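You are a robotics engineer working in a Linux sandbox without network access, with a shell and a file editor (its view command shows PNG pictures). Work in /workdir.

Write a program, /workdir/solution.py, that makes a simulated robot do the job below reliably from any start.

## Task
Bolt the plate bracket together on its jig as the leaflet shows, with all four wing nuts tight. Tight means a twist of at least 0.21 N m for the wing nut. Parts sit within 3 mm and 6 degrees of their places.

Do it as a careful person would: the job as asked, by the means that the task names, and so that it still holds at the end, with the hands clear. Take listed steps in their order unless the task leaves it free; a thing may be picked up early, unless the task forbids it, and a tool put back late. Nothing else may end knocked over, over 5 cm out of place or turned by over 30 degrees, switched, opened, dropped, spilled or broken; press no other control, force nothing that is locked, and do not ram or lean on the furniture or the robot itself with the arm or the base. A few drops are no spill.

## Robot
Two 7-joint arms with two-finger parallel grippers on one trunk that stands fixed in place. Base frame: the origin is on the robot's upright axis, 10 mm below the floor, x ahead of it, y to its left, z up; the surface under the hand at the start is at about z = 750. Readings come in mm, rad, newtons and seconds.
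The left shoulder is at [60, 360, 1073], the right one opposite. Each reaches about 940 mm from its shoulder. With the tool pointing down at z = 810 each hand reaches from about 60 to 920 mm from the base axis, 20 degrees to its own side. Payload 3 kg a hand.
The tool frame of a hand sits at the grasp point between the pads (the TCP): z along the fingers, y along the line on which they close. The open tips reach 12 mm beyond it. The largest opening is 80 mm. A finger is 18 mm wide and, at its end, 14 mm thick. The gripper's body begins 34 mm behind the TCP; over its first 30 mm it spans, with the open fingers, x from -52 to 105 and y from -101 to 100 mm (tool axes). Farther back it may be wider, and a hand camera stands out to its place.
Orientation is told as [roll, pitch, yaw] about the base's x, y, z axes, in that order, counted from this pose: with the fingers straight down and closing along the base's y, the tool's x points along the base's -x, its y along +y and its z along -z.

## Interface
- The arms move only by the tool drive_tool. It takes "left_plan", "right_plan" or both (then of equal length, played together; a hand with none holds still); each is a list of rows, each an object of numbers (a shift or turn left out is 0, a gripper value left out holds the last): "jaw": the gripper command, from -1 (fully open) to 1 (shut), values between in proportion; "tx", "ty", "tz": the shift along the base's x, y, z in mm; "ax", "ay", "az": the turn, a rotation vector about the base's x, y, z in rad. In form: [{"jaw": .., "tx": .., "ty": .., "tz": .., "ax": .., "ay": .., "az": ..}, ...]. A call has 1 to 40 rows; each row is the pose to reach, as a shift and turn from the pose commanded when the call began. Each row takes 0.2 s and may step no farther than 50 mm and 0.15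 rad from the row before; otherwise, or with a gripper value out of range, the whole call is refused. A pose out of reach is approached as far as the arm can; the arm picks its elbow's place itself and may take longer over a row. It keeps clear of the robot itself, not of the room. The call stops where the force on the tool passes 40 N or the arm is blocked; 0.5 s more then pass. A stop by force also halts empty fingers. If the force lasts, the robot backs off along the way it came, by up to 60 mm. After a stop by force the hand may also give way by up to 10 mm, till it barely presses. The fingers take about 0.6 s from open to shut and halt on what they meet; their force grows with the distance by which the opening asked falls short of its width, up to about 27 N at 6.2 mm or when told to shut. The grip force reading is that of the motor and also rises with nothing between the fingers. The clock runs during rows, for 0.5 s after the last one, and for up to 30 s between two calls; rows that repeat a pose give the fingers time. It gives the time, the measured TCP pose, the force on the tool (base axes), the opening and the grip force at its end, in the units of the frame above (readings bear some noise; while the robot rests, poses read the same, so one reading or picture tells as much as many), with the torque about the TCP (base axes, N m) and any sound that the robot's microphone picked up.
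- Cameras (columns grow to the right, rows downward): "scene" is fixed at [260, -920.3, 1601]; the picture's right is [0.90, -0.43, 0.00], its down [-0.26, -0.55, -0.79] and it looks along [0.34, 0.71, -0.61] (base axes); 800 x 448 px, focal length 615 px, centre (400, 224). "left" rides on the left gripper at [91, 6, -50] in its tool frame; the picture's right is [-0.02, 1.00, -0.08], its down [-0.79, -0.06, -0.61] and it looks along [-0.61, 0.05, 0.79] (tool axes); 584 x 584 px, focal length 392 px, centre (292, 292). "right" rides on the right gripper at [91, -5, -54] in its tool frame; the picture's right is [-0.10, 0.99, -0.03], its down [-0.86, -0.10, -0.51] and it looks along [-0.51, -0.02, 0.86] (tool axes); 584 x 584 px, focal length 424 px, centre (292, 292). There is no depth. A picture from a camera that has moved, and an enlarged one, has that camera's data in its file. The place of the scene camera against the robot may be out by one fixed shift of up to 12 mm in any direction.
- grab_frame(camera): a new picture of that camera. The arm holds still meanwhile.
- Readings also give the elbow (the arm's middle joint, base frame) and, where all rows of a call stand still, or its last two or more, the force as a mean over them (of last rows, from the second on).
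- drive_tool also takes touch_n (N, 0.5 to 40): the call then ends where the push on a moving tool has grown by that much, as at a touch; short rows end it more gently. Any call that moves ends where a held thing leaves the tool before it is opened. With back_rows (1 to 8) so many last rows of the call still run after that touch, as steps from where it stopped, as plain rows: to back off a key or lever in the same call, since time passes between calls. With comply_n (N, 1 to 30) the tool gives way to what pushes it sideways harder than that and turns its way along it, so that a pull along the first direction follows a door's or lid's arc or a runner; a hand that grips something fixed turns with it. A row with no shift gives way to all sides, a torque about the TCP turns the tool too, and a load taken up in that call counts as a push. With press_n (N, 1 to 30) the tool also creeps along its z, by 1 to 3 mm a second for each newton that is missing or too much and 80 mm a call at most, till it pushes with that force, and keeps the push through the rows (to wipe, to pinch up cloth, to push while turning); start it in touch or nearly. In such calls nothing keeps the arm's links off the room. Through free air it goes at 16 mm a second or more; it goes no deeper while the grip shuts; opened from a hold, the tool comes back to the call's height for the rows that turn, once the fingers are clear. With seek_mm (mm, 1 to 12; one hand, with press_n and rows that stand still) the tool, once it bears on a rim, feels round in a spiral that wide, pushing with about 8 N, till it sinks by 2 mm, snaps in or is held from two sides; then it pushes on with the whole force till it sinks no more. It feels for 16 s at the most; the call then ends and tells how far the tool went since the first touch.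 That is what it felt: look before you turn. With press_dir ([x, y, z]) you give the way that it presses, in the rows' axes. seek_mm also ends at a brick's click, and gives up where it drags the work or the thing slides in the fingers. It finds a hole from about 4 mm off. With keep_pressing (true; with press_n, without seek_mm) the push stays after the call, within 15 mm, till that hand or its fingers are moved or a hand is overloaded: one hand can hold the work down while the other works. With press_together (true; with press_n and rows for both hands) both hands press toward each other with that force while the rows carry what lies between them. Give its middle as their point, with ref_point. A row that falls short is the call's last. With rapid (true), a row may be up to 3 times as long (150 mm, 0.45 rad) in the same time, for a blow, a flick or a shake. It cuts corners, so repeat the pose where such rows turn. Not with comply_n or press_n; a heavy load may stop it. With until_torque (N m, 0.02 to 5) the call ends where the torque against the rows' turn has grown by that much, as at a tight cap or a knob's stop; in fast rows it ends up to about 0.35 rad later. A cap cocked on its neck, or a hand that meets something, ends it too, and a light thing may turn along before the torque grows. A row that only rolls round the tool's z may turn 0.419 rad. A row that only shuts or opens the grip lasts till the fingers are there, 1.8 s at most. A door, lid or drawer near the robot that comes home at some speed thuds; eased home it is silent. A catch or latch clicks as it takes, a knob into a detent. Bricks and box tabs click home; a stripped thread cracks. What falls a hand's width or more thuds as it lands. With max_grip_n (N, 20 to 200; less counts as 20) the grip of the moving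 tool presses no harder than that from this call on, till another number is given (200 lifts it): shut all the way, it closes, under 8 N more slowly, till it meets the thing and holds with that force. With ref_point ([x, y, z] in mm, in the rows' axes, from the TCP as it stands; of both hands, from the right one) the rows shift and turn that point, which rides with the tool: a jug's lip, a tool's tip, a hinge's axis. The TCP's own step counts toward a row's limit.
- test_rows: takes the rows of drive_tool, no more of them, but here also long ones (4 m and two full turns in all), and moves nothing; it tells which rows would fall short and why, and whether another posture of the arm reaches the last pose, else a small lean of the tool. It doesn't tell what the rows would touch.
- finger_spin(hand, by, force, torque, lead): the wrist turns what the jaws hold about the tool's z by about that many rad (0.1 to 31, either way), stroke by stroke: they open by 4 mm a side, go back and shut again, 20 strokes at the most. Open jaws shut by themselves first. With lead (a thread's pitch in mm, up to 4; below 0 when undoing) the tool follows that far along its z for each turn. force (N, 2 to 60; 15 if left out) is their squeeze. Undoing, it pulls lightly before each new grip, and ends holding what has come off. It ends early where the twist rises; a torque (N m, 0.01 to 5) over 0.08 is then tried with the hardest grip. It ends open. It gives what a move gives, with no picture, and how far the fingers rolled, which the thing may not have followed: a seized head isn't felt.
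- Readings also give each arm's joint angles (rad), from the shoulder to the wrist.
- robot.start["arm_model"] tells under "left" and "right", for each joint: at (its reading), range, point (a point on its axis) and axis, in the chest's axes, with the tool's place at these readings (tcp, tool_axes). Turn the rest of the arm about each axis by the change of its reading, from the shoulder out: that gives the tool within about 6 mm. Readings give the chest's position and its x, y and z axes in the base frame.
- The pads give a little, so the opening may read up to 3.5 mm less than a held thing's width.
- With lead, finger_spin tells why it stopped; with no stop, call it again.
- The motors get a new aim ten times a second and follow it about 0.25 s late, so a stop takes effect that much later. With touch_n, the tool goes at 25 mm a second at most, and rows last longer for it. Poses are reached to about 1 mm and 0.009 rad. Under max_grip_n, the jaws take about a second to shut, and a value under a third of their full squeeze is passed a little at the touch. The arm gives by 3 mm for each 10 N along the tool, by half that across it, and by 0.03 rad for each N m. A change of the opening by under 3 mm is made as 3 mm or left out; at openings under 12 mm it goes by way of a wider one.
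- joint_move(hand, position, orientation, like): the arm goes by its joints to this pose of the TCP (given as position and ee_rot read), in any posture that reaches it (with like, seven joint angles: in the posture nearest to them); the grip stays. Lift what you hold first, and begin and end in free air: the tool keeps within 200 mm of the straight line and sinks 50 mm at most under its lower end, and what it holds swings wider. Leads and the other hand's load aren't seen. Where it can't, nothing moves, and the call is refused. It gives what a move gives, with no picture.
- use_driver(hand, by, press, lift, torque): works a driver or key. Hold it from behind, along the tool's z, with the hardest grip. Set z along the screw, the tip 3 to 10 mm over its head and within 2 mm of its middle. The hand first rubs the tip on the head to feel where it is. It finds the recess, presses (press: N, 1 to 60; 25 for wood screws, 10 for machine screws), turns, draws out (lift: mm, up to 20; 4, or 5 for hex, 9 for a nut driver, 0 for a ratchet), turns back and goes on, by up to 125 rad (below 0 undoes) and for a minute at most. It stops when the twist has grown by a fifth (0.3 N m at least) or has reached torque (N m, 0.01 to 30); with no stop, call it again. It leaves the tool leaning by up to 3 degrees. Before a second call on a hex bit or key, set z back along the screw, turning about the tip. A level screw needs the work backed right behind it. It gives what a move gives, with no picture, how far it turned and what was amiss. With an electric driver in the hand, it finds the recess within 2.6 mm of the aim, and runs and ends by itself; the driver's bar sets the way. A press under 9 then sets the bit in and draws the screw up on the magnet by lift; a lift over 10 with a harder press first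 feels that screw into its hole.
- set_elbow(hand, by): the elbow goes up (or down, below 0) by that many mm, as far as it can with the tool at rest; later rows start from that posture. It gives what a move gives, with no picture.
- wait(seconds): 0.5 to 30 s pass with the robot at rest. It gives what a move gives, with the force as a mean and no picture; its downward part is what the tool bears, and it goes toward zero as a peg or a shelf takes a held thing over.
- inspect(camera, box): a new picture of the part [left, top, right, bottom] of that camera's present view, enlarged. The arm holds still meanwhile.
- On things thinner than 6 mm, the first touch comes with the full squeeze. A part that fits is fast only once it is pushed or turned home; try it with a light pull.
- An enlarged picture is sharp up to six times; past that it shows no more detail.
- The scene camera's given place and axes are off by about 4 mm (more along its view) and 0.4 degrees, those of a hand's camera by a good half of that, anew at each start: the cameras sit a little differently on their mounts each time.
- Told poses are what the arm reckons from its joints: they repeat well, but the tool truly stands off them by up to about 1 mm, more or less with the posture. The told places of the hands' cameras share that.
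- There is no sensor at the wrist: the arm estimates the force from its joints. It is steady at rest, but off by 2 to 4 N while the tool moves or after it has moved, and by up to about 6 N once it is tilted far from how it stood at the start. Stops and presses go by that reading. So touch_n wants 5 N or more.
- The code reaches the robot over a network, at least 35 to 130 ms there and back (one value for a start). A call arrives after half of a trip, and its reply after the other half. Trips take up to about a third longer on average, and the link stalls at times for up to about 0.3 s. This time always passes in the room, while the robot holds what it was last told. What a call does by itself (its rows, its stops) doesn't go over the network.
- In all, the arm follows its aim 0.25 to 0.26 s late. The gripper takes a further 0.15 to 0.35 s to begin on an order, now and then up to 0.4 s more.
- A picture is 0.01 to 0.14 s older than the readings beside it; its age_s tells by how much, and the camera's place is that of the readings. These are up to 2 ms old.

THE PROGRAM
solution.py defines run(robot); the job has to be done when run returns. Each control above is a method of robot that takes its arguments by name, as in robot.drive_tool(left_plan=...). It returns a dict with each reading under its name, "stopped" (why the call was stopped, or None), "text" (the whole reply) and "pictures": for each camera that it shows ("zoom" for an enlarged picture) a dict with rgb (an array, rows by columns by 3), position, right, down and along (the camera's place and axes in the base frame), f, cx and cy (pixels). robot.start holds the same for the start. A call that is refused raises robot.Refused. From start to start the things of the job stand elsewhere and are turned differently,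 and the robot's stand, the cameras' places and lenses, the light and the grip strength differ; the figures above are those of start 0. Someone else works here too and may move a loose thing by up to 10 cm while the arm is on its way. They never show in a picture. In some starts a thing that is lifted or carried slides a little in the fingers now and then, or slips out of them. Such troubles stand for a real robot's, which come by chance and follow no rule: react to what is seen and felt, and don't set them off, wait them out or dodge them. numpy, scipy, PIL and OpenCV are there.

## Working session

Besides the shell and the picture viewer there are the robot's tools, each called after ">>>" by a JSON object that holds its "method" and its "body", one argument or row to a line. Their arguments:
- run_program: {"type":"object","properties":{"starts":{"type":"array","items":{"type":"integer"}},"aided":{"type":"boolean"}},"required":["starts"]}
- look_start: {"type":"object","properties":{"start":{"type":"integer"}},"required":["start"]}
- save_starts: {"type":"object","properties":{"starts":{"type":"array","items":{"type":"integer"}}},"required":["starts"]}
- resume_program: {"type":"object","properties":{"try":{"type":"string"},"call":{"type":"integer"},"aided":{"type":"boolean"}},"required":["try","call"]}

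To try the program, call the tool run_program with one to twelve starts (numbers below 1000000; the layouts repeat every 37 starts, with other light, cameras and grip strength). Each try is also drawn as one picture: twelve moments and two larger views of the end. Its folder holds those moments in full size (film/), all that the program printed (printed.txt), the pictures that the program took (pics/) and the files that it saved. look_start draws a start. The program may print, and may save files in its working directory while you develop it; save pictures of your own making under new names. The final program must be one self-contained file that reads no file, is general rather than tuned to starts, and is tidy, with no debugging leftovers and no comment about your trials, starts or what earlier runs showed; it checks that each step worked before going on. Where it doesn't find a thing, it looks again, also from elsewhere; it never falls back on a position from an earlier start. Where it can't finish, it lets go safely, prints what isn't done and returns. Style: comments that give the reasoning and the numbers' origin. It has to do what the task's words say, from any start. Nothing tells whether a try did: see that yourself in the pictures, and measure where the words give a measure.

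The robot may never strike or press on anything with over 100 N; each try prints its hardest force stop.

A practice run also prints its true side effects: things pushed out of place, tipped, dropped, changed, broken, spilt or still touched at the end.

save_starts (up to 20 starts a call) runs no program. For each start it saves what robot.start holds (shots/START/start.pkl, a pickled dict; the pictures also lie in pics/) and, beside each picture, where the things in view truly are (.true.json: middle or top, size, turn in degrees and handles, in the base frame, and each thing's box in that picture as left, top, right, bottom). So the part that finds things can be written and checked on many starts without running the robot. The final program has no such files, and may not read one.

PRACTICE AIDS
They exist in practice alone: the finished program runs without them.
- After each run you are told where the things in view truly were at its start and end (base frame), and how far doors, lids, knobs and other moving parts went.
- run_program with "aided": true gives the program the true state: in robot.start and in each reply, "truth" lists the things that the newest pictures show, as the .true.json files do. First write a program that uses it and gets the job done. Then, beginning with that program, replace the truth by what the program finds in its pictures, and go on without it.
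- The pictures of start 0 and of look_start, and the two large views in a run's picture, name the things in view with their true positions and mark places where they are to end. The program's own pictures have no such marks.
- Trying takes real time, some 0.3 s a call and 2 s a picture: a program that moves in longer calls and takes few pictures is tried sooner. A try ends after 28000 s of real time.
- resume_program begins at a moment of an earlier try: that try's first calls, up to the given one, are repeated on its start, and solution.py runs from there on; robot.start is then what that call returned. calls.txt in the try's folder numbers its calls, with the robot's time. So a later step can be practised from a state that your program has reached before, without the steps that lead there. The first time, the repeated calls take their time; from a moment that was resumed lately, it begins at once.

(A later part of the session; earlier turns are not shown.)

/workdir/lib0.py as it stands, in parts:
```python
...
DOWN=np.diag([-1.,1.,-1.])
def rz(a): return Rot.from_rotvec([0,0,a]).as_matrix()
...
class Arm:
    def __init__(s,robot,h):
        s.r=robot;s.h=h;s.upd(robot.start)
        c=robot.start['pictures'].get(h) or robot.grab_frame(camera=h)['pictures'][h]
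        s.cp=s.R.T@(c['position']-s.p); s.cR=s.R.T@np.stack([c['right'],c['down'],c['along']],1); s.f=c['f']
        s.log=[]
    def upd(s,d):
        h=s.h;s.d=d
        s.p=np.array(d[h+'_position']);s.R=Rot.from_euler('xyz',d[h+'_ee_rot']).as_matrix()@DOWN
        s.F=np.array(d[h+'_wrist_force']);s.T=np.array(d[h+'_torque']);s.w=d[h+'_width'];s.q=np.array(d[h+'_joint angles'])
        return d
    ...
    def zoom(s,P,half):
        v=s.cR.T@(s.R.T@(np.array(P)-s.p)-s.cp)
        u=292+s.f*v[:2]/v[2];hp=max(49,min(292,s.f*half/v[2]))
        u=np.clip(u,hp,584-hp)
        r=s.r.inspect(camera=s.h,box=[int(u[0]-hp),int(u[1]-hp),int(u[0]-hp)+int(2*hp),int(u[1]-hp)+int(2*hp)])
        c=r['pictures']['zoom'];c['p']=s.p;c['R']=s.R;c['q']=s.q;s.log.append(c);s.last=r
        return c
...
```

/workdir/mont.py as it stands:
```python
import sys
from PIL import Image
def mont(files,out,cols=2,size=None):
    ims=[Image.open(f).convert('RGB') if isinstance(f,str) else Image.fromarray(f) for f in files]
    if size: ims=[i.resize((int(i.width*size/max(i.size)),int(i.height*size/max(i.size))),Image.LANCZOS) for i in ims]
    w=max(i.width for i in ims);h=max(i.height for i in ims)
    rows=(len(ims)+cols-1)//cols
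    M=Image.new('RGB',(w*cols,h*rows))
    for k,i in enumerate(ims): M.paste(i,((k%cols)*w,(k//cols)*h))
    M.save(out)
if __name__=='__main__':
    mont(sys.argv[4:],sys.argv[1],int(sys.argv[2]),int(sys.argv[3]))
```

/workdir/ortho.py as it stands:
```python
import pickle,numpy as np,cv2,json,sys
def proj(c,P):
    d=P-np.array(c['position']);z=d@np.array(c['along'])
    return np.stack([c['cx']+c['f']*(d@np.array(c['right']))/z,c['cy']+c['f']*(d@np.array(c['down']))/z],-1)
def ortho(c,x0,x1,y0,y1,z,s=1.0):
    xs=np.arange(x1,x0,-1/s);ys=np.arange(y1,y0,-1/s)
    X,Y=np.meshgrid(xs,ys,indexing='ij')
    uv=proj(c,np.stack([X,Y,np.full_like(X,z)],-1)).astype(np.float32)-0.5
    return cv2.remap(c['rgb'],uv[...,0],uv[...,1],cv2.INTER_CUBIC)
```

View /workdir/tmp/a.png

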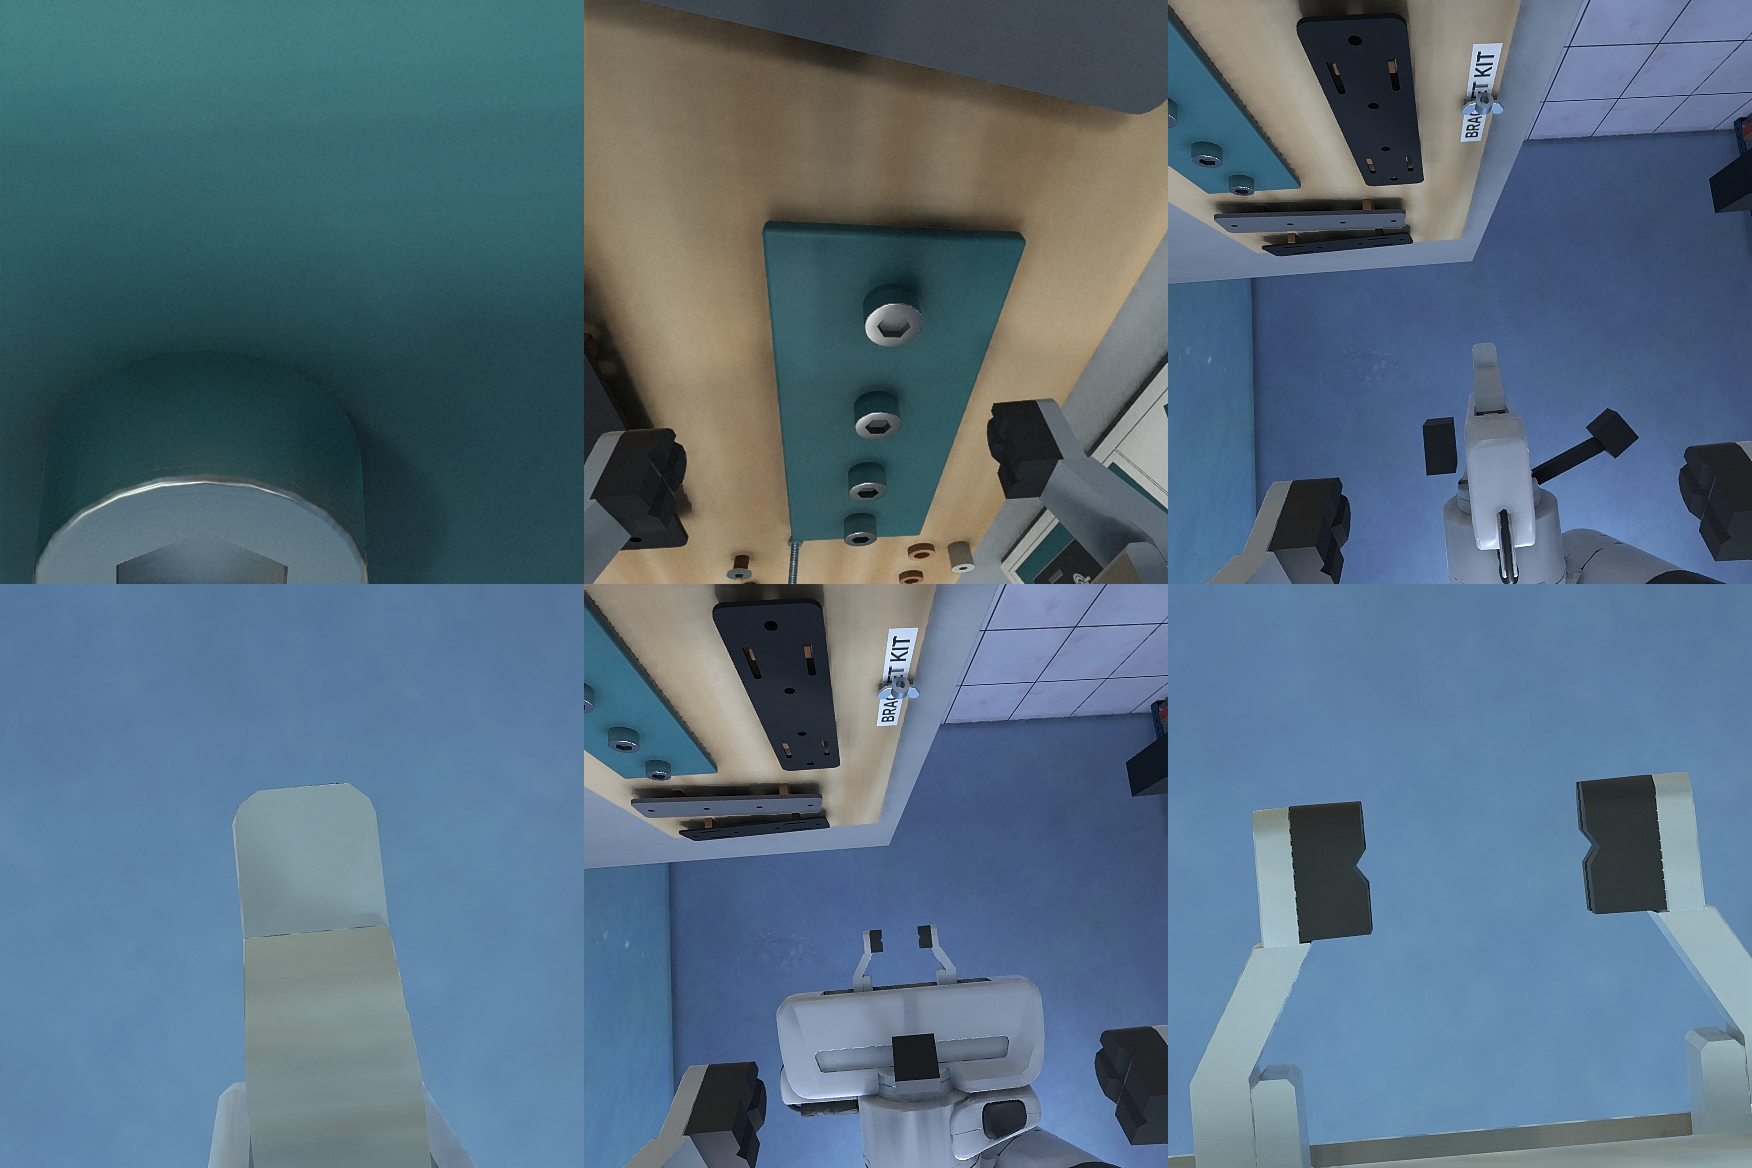

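>>> {"method": "save_starts", "body": {
  "starts": [37,38,39,74,75,76,50,87]
}}

```text
shots/37: start.pkl, pics/000_scene.true.json, pics/000_right.true.json, pics/000_left.true.json
shots/38: start.pkl, pics/000_scene.true.json, pics/000_right.true.json, pics/000_left.true.json
shots/39: start.pkl, pics/000_scene.true.json, pics/000_right.true.json, pics/000_left.true.json
shots/74: start.pkl, pics/000_scene.true.json, pics/000_right.true.json, pics/000_left.true.json
shots/75: start.pkl, pics/000_scene.true.json, pics/000_right.true.json, pics/000_left.true.json
shots/76: start.pkl, pics/000_scene.true.json, pics/000_right.true.json, pics/000_left.true.json
shots/50: start.pkl, pics/000_scene.true.json, pics/000_right.true.json, pics/000_left.true.json
shots/87: start.pkl, pics/000_scene.true.json, pics/000_right.true.json, pics/000_left.true.json
```

```bash
cd /workdir; python3 - <<'EOF'
import pickle,json,numpy as np,cv2
from ortho import *
from mont import mont
for s in (0,37,74,1,38,75,2,39,13,50,87):
    d=pickle.load(open(f'shots/{s}/start.pkl','rb'))
    t=json.load(open(f'shots/{s}/pics/000_right.true.json'))['things']
    print(s,d['left_position'],[(x['name'][-4:],*(int(v) for v in x['centre']),int(x['yaw']),x['tilt']) for x in t[:5]+t[-1:]])
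d=pickle.load(open(f'shots/19/start.pkl','rb'))
print([(x['name'][-4:],*(int(v) for v in x['centre']),int(x['yaw']),x['tilt']) for x in json.load(open(f'shots/19/pics/000_right.true.json'))['things']])
ims=[]
for h in ('left','right'):
    im=ortho(d['pictures'][h],380,850,-250,650,756,1.5)
    for y in range(-200,650,100): cv2.putText(im,str(y),(int((650-y)*1.5),12),0,0.4,(255,0,0));im[:20,int((650-y)*1.5)]=255
    for x in range(400,850,50): cv2.putText(im,str(x),(0,int((850-x)*1.5)),0,0.4,(255,0,0));im[int((850-x)*1.5),:30]=255
    ims.append(im)
mont(ims,'tmp/a.png',1)
EOF
```

```text
0 [538.6, 165.5, 1049.0] [('late', 661, 45, 774, 86, 0), ('iner', 779, 233, 775, 168, 0), ('late', 787, 346, 774, 180, 0), ('bolt', 781, -261, 778, 5, 0), ('acer', 776, -341, 767, 27, 0), (' nut', 599, -332, 765, 22, 90)]
37 [659.9, 138.9, 1060.5] [('late', 661, 45, 768, 86, 0), ('iner', 779, 233, 769, 168, 0), ('late', 787, 346, 768, 180, 0), ('bolt', 781, -261, 772, 5, 0), ('acer', 776, -341, 760, 27, 0), (' nut', 599, -332, 759, 22, 90)]
74 [603.2, 225.8, 996.0] [('late', 661, 46, 762, 86, 0), ('iner', 779, 234, 763, 168, 0), ('late', 787, 347, 762, 180, 0), ('bolt', 781, -261, 766, 5, 0), ('acer', 776, -341, 754, 27, 0), (' nut', 599, -332, 753, 22, 90)]
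1 [532.6, 270.1, 1063.2] [('late', 587, 198, 759, -92, 0), ('iner', 689, 399, 760, 161, 0), ('late', 693, 501, 759, 173, 0), ('bolt', 824, -182, 754, -91, 0), ('acer', 530, 236, 752, -180, 0), (' nut', 510, 64, 750, -5, 90)]
38 [571.3, 361.7, 1031.1] [('late', 587, 198, 769, -92, 0), ('iner', 689, 399, 770, 161, 0), ('late', 693, 501, 769, 173, 0), ('bolt', 824, -182, 764, -91, 0), ('acer', 530, 236, 762, -180, 0), (' nut', 510, 64, 760, -5, 90)]
75 [532.5, 329.6, 1019.3] [('late', 587, 198, 760, -92, 0), ('iner', 689, 399, 761, 161, 0), ('late', 693, 500, 760, 173, 0), ('bolt', 824, -182, 755, -91, 0), ('acer', 530, 236, 752, -180, 0), (' nut', 510, 64, 751, -5, 90)]
2 [567.9, 364.0, 1066.3] [('late', 630, 230, 755, 95, 0), ('iner', 710, 442, 756, 166, 0), ('late', 696, 554, 755, 4, 0), ('bolt', 590, 175, 759, -56, 0), ('sher', 701, 68, 751, -88, 0), (' nut', 719, -166, 737, 123, 89)]
39 [567.1, 324.0, 1018.8] [('late', 630, 230, 755, 95, 0), ('iner', 710, 442, 756, 166, 0), ('late', 696, 554, 755, 4, 0), ('bolt', 589, 175, 759, -56, 0), ('acer', 534, 143, 739, -84, 90), (' nut', 770, 20, 746, -120, 90)]
13 [618.2, 260.1, 1066.9] [('late', 501, 158, 769, 89, 0), ('iner', 593, 356, 770, 172, 0), ('late', 604, 464, 769, -162, 0), ('bolt', 760, -148, 748, -140, 94), ('acer', 415, -191, 761, 4, 0), (' nut', 736, 101, 760, 135, 90)]
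50 [623.6, 172.4, 1043.5] [('late', 501, 158, 766, 89, 0), ('iner', 594, 355, 767, 172, 0), ('late', 604, 464, 766, -162, 0), ('bolt', 760, -148, 745, -140, 94), ('acer', 414, -191, 758, 4, 0), (' nut', 736, 101, 757, 135, 90)]
87 [535.0, 178.9, 1034.4] [('late', 501, 158, 772, 89, 0), ('iner', 594, 355, 773, 172, 0), ('late', 604, 464, 772, -162, 0), ('bolt', 760, -148, 751, -140, 94), ('acer', 414, -191, 764, 4, 0), (' nut', 736, 101, 763, 135, 90)]
[('late', 507, 191, 772, 90, 0), ('iner', 603, 386, 773, 174, 0), ('late', 605, 498, 772, -165, 0), ('bolt', 432, 56, 776, -131, 0), ('acer', 683, -124, 764, 27, 0), ('sher', 558, 18, 767, -105, 0), ('bolt', 592, -128, 776, -161, 0), ('acer', 654, -155, 764, -158, 0), ('sher', 558, -40, 767, 101, 0), ('bolt', 598, 47, 776, 32, 0), ('acer', 615, -38, 764, -145, 0), ('sher', 556, -98, 767, 92, 0), ('bolt', 699, 46, 776, 18, 0), ('acer', 603, -162, 764, 101, 0), ('sher', 556, -156, 767, 87, 0), (' nut', 477, 336, 763, -130, 90)]
```

View /workdir/tmp/a.png

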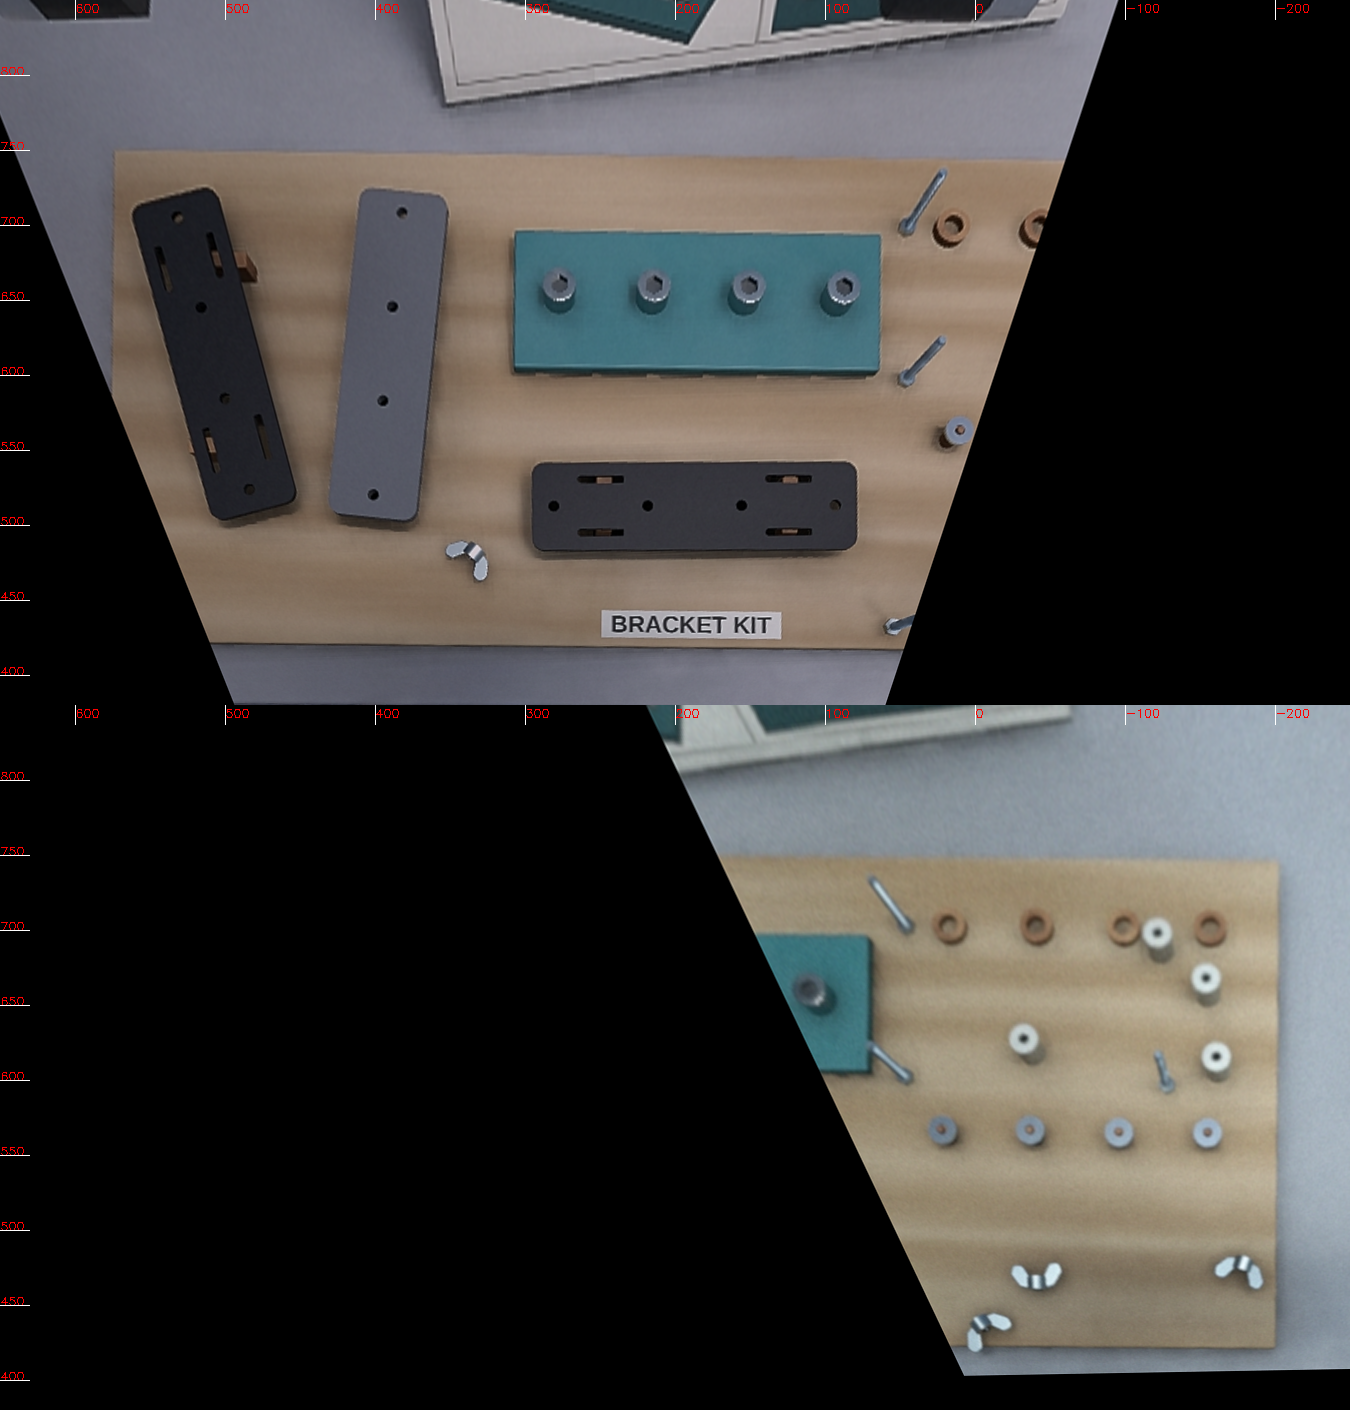

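```bash
cd /workdir; cat >> lib0.py <<'EOF'
class Arm2(Arm):
    """tracks the commanded pose"""
    def __init__(s,*a):
        super().__init__(*a);s.cmdp=s.p.copy();s.cmdR=s.R.copy()
    def go(s,p=None,R=None,jaw=None,step=35,astep=0.14,hold=0,**k):
        p=s.cmdp if p is None else np.array(p,float);R=s.cmdR if R is None else R
        d=p-s.cmdp;a=Rot.from_matrix(R@s.cmdR.T).as_rotvec()
        n=int(max(1,np.ceil(np.linalg.norm(d)/step),np.ceil(np.linalg.norm(a)/astep)))
        rows=[dict(zip(['tx','ty','tz','ax','ay','az'],map(float,np.r_[d,a]*min(i,n)/n))) for i in range(1,n+1+hold)]
        if jaw is not None: rows[0]['jaw']=1-jaw/40
        r=s.rows(rows,**k)
        s.err=np.r_[s.p-p,1000*Rot.from_matrix(s.R@R.T).as_rotvec()]
        s.cmdp,s.cmdR=(s.p.copy(),s.R.copy()) if r['stopped'] else (p,R)
        return r
    def brief(s,t=''):
        print(t,s.d['time_s'],np.round(s.err,1),s.F,s.d['stopped'])
EOF
cat > e2.py <<'EOF'
def run(robot):
    L=Arm2(robot,'left');Rr=Arm2(robot,'right')
    t=time.time()
    P=np.array([648,216,850.])
    L.go(P,DOWN);L.brief('go')
    for k in range(5): L.go();L.brief('same')
    for k in range(3): L.upd(robot.wait(seconds=1));print('wait',L.p-P)
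    for k in range(10): L.go(P+[0.2*k,0,0]);L.brief('x+0.2')
    for k in range(6): L.go(P+[2,0,-3*k]);L.brief('z-3')
    for k in range(6): L.go(P+[2,0,-15+10*(k%2==0)],step=1);L.brief('z slow')
    for k in range(6): L.go(P+[2,0,-15+10*(k%2==0)],hold=4);L.brief('z hold')
    for k in range(6): L.go(R=rz(0.003*k)@DOWN);L.brief('yaw')
    P=np.array([648,216,772.])
    for yaw in (0,0.9,1.8,-0.9,-1.8):
        L.go(P+[0,0,60]+rz(yaw)@[20,0,0],rz(yaw)@DOWN);L.brief(yaw)
        L.zoom(P,18)
    for d in (790,800,805,810,815,830):
        x=np.array([60+d,360,820])-L.cmdp;a=Rot.from_matrix(DOWN@L.cmdR.T).as_rotvec()
        r=robot.test_rows(left_plan=[dict(zip(['tx','ty','tz','ax','ay','az'],map(float,np.r_[x,a])))]);print(d,r)
    L.go([500,400,950],DOWN)
    for P in ([469,-40,762],[592,-128,775],[615,-38,766],[558,-40,767],[700,-40,760],[507,98,773]):
        P=np.array(P,float)
        for yaw,o in ((0,60),(1.3,0),(-1.3,0)):
            Rr.go([P[0],P[1],830]+rz(yaw)@[o,0,0],rz(yaw)@DOWN);Rr.brief(yaw)
            Rr.zoom(P,23)
    pickle.dump((L.log,Rr.log),open('log.pkl','wb'))
    print('real',time.time()-t)
EOF
cat lib0.py e2.py > solution.py
```

```text
(no output)
```

>>> {"method": "run_program", "body": {
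  "starts": [19]
}}

```text
start 19: the program ran to its end; ended at 128 s after 96 calls; force stops 0; side effects: none; picture: runs/005_start19/film.png
truly, at the start (base frame, mm): slim bracket plate middle [507.0, 191.0, 772.0], turned 90.0 degrees; grey felt liner middle [603.0, 386.0, 773.0], turned 174.0 degrees; slim bracket plate middle [605.0, 498.0, 772.0], turned -165.0 degrees; long bolt middle [432.0, 56.0, 776.0], turned -131.0 degrees; white spacer middle [683.0, -124.0, 764.0], turned 27.0 degrees; wide washer middle [558.0, 18.0, 767.0], turned -105.0 degrees; long bolt middle [592.0, -128.0, 776.0], turned -161.0 degrees; white spacer middle [654.0, -155.0, 764.0], turned -158.0 degrees; wide washer middle [558.0, -40.0, 767.0], turned 101.0 degrees; long bolt middle [598.0, 47.0, 776.0], turned 32.0 degrees; white spacer middle [615.0, -38.0, 764.0], turned -145.0 degrees; wide washer middle [556.0, -98.0, 767.0], turned 92.0 degrees; long bolt middle [699.0, 46.0, 776.0], turned 18.0 degrees; white spacer middle [603.0, -162.0, 764.0], turned 101.0 degrees; wide washer middle [556.0, -156.0, 767.0], turned 87.0 degrees; wing nut middle [477.0, 336.0, 763.0], turned -130.0 degrees
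truly, at the end (base frame, mm): slim bracket plate middle [507.0, 191.0, 772.0], turned 90.0 degrees; grey felt liner middle [603.0, 386.0, 773.0], turned 174.0 degrees; slim bracket plate middle [605.0, 498.0, 772.0], turned -165.0 degrees; long bolt middle [432.0, 56.0, 776.0], turned -131.0 degrees; white spacer middle [683.0, -124.0, 764.0], turned 27.0 degrees; wide washer middle [558.0, 18.0, 767.0], turned -105.0 degrees; long bolt middle [592.0, -128.0, 776.0], turned -161.0 degrees; white spacer middle [654.0, -155.0, 764.0], turned -158.0 degrees; wide washer middle [558.0, -40.0, 767.0], turned 101.0 degrees; long bolt middle [598.0, 47.0, 776.0], turned 32.0 degrees; white spacer middle [615.0, -38.0, 764.0], turned -145.0 degrees; wide washer middle [556.0, -98.0, 767.0], turned 92.0 degrees; long bolt middle [699.0, 46.0, 776.0], turned 18.0 degrees; white spacer middle [603.0, -162.0, 764.0], turned 101.0 degrees; wide washer middle [556.0, -156.0, 767.0], turned 87.0 degrees; wing nut middle [477.0, 336.0, 763.0], turned -130.0 degrees
ure reaches the last pose from here; it does with the tool turned by [0.367, -0.367, 0.0] rad about the base axes)', 'left hand would fall short': 'row 1 (row 1: the arm is stretched; short by 5.0 mm and 0.017 rad; no clear posture reaches the last pose from here; it does with the tool turned by [0.367, -0.367, 0.0] rad about the base axes)', 'pictures': {}}
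815 {'stopped': None, 'text': 'left hand would fall short: row 1 (row 1: the arm is stretched; short by 11.0 mm and 0.07 rad; no clear posture reaches the last pose from here; it does with the tool turned by [0.0, -0.524, 0.0] rad about the base axes)', 'left hand would fall short': 'row 1 (row 1: the arm is stretched; short by 11.0 mm and 0.07 rad; no clear posture reaches the last pose from here; it does with the tool turned by [0.0, -0.524, 0.0] rad about the base axes)', 'pictures': {}}
830 {'stopped': None, 'text': 'left hand would fall short: row 1 (row 1: the arm is stretched; short by 29.0 mm and 0.175 rad; no clear posture reaches the last pose from here; it does with the tool turned by [0.0, -0.524, 0.0] rad about the base axes)', 'left hand would fall short': 'row 1 (row 1: the arm is stretched; short by 29.0 mm and 0.175 rad; no clear posture reaches the last pose from here; it does with the tool turned by [0.0, -0.524, 0.0] rad about the base axes)', 'pictures': {}}
0 71.4 [-0.6 -0.2 -0.5  0.   2.   0. ] [ 0.1 -1.7 -0.8] None
1.3 74.1 [-0.4  0.1  0.7 -1.1 -3.9  4. ] [1.5 1.6 0. ] None
-1.3 78.5 [-0.2 -0.3  0.2  1.9  0.5 -2. ] [-0.7 -0.2  0.3] None
0 81.2 [-0.6 -0.2 -0.2  2.   3.   2. ] [-0.2  2.1  0. ] None
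1.3 83.8 [ 0.2 -0.5 -0.1 -2.9  0.8  2. ] [-0.5  1.9  0.3] None
-1.3 88.3 [-0.3 -0.7  0.3  3.  -3.3 -4. ] [-0.3  2.4 -0.5] None
0 90.9 [-0.3 -0.8 -0.1 -1.   2.  -2. ] [-0.6 -0.2  1.4] None
1.3 93.6 [-0.6  0.1 -0.1 -4.4 -0.9 -1. ] [0.2 0.2 0.6] None
-1.3 98.0 [ 0.  -0.7  0.2  0.4  2.2  0. ] [-0.2  1.1  0.8] None
0 100.7 [-0.1  0.6  0.  -5.  -2.   2. ] [ 0.4  1.3 -0.2] None
1.3 103.3 [-0.3  0.1  0.  -4.9 -2.8 -1. ] [ 0.5 -0.4  0.6] None
-1.3 107.8 [-0.6 -0.3 -0.1  1.9  0.5 -7. ] [1.  1.7 1.4] None
0 110.5 [ 0.6  0.3  0.4 -2.   2.   0. ] [0.  0.8 0.3] None
1.3 113.2 [-0.6 -0.4 -0.1 -2.5 -1.4  0. ] [-0.1  1.1  0.7] None
-1.3 117.6 [-0.1 -0.3 -0.1  2.5 -1.4 -2. ] [ 0.6  1.1 -1.4] None
0 120.3 [-0.3 -0.4 -0.2 -2.  -1.  -0. ] [ 1.2 -0.9 -0.6] None
1.3 123.1 [-0.3 -0.5  0.5  1.1 -3.4 -3. ] [0.3 0.6 1.8] None
-1.3 127.5 [ 0.6 -0.7  0.3  3.  -3.3 -4. ] [-0.3  0.5  1.1] None
real 70.71170258522034
```

```bash
cd /workdir; head -52 runs/005_start19/printed.txt | cut -c1-170; cd runs/005_start19; python3 - <<'EOF'
import pickle,sys
sys.path.insert(0,'/workdir')
from mont import mont
a,b=pickle.load(open('log.pkl','rb'))
mont([c['rgb'] for c in a+a[:1]+b],'/workdir/tmp/a.png',6,330)
EOF
```

```text
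go 2.4 [-0.1  0.4  0.5  0.   2.   0. ] [ 1.2  2.4 -0.7] None
same 3.1 [-0.2  0.1 -0.5  0.   0.   0. ] [ 0.8  2.1 -1.7] None
same 3.9 [-0.1  0.1 -0.4  0.   0.   0. ] [ 0.9  2.1 -1.6] None
same 4.7 [-0.1  0.1 -0.4  0.   0.   0. ] [ 0.9  2.1 -1.7] None
same 5.5 [-0.1  0.1 -0.4  0.   0.   0. ] [ 0.8  2.  -1.7] None
same 6.2 [-0.1  0.1 -0.4  0.   0.   0. ] [ 0.9  2.  -1.6] None
wait [-0.1  0.1 -0.4]
wait [-0.1  0.1 -0.4]
wait [-0.1  0.1 -0.4]
x+0.2 11.7 [-0.1  0.1 -0.4  0.   0.   0. ] [ 0.9  2.1 -1.7] None
x+0.2 12.5 [-0.3  0.1 -0.4  0.   0.   0. ] [ 0.9  2.1 -1.6] None
x+0.2 13.3 [ 0.3 -0.2 -0.4  0.   0.   0. ] [ 0.5  1.9 -1.8] None
x+0.2 14.0 [-0.1 -0.1 -0.2  0.   0.   0. ] [ 0.2  1.9 -1.4] None
x+0.2 14.8 [-0.3 -0.2 -0.2  0.   0.   0. ] [ 0.1  1.8 -1.5] None
x+0.2 15.6 [-0.5 -0.2 -0.2  0.   0.   0. ] [ 0.2  1.8 -1.5] None
x+0.2 16.3 [ 0.2 -0.3 -0.3  0.   0.   0. ] [ 0.   1.9 -1. ] None
x+0.2 17.1 [-0.1 -0.2 -0.2  0.   0.   0. ] [-0.2  1.9 -0.9] None
x+0.2 17.9 [-0.3 -0.2 -0.2  0.   0.   0. ] [-0.1  1.9 -1. ] None
x+0.2 18.6 [-0.5 -0.3 -0.2  0.   0.   0. ] [-0.1  1.9 -0.9] None
z-3 19.4 [-0.7 -0.2 -0.2  0.   0.   0. ] [-0.1  1.9 -1. ] None
z-3 20.4 [ 0.4 -0.3 -0.3  0.   0.   0. ] [ 0.7  1.4 -2.5] None
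z-3 21.1 [ 0.4 -0.4 -0.4  0.   0.   0. ] [ 0.6  0.6 -1.4] None
z-3 21.9 [ 0.5 -0.4  0.4  0.   0.   0. ] [1.3 0.4 0. ] None
z-3 22.7 [ 0.6 -0.5  0.3  0.   0.   0. ] [0.8 0.3 0.5] None
z-3 23.4 [-0.1  0.4  0.1  0.   0.   0. ] [ 0.2 -0.5 -0.9] None
z slow 26.0 [ 0.1  0.2 -0.2  0.   0.   0. ] [ 1.7  0.6 -2.4] None
z slow 28.6 [ 0.5  0.2 -0.5  0.   0.   0. ] [ 0.5  3.2 -0.9] None
z slow 31.1 [0.1 0.2 0.  0.  0.  0. ] [ 1.2  1.2 -1.7] None
z slow 33.7 [ 0.6  0.3 -0.1  0.   0.   0. ] [0.7 1.  0.5] None
z slow 36.3 [0.  0.3 0.2 0.  0.  0. ] [ 1.1  0.9 -2.7] None
z slow 38.9 [0.3 0.2 0.  0.  0.  0. ] [-0.6  0.6 -0.8] None
z hold 40.4 [0.4 0.3 0.1 0.  0.  0. ] [ 0.2  0.4 -1.8] None
z hold 42.0 [0.4 0.5 0.  0.  0.  0. ] [-0.9  1.6 -0.4] None
z hold 43.6 [ 0.3  0.2 -0.1  0.   0.   0. ] [ 1.9  3.2 -1. ] None
z hold 45.1 [0.4 0.3 0.2 0.  0.  0. ] [1.6 0.9 0. ] None
z hold 46.7 [-0.1  0.1 -0.2  0.   0.   0. ] [ 1.3  0.7 -1. ] None
z hold 48.3 [-0.1  0.1  0.1  0.   0.   0. ] [0.5 0.8 0. ] None
yaw 49.0 [0.  0.1 0.1 0.  0.  0. ] [ 0.6  0.9 -0.1] None
yaw 49.8 [ 0.   0.1  0.1  0.   0.  -3. ] [ 0.6  0.9 -0.1] None
yaw 50.6 [-0.1  0.2  0.1  0.   0.   2. ] [1.2 0.8 0.5] None
yaw 51.4 [ 0.   0.1  0.1  0.   0.  -1. ] [1.3 0.9 0.4] None
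yaw 52.1 [ 0.   0.1  0.1  0.   0.  -4. ] [1.2 0.8 0.5] None
yaw 52.9 [-0.1  0.2  0.1  0.   0.   3. ] [0.7 0.7 1.2] None
0 53.7 [-0.2  0.3 -0.2  0.   0.   0. ] [0.3 1.4 0.4] None
0.9 55.7 [ 0.3  0.2 -0.4 -4.7 -2.7  1. ] [0.6 0.8 0.6] None
1.8 57.8 [ 0.4 -0.1  0.1 -2.4  1.5  5. ] [ 0.6  1.  -1.1] None
-0.9 62.4 [-0.   0.2 -0.2  3.1  2.5 -4. ] [-0.4  2.4  0.5] None
-1.8 64.5 [ 0.1  0.5  0.2 -0.9 -3.9 -1. ] [0.9 2.  0. ] None
790 {'stopped': None, 'text': 'every row is in reach', 'every row is in reach': '', 'pictures': {}}
800 {'stopped': None, 'text': 'every row is in reach', 'every row is in reach': '', 'pictures': {}}
805 {'stopped': None, 'text': 'every row is in reach', 'every row is in reach': '', 'pictures': {}}
810 {'stopped': None, 'text': 'left hand would fall short: row 1 (row 1: the arm is stretched; short by 5.0 mm and 0.017 rad; no clear posture reaches the last pose from 
```

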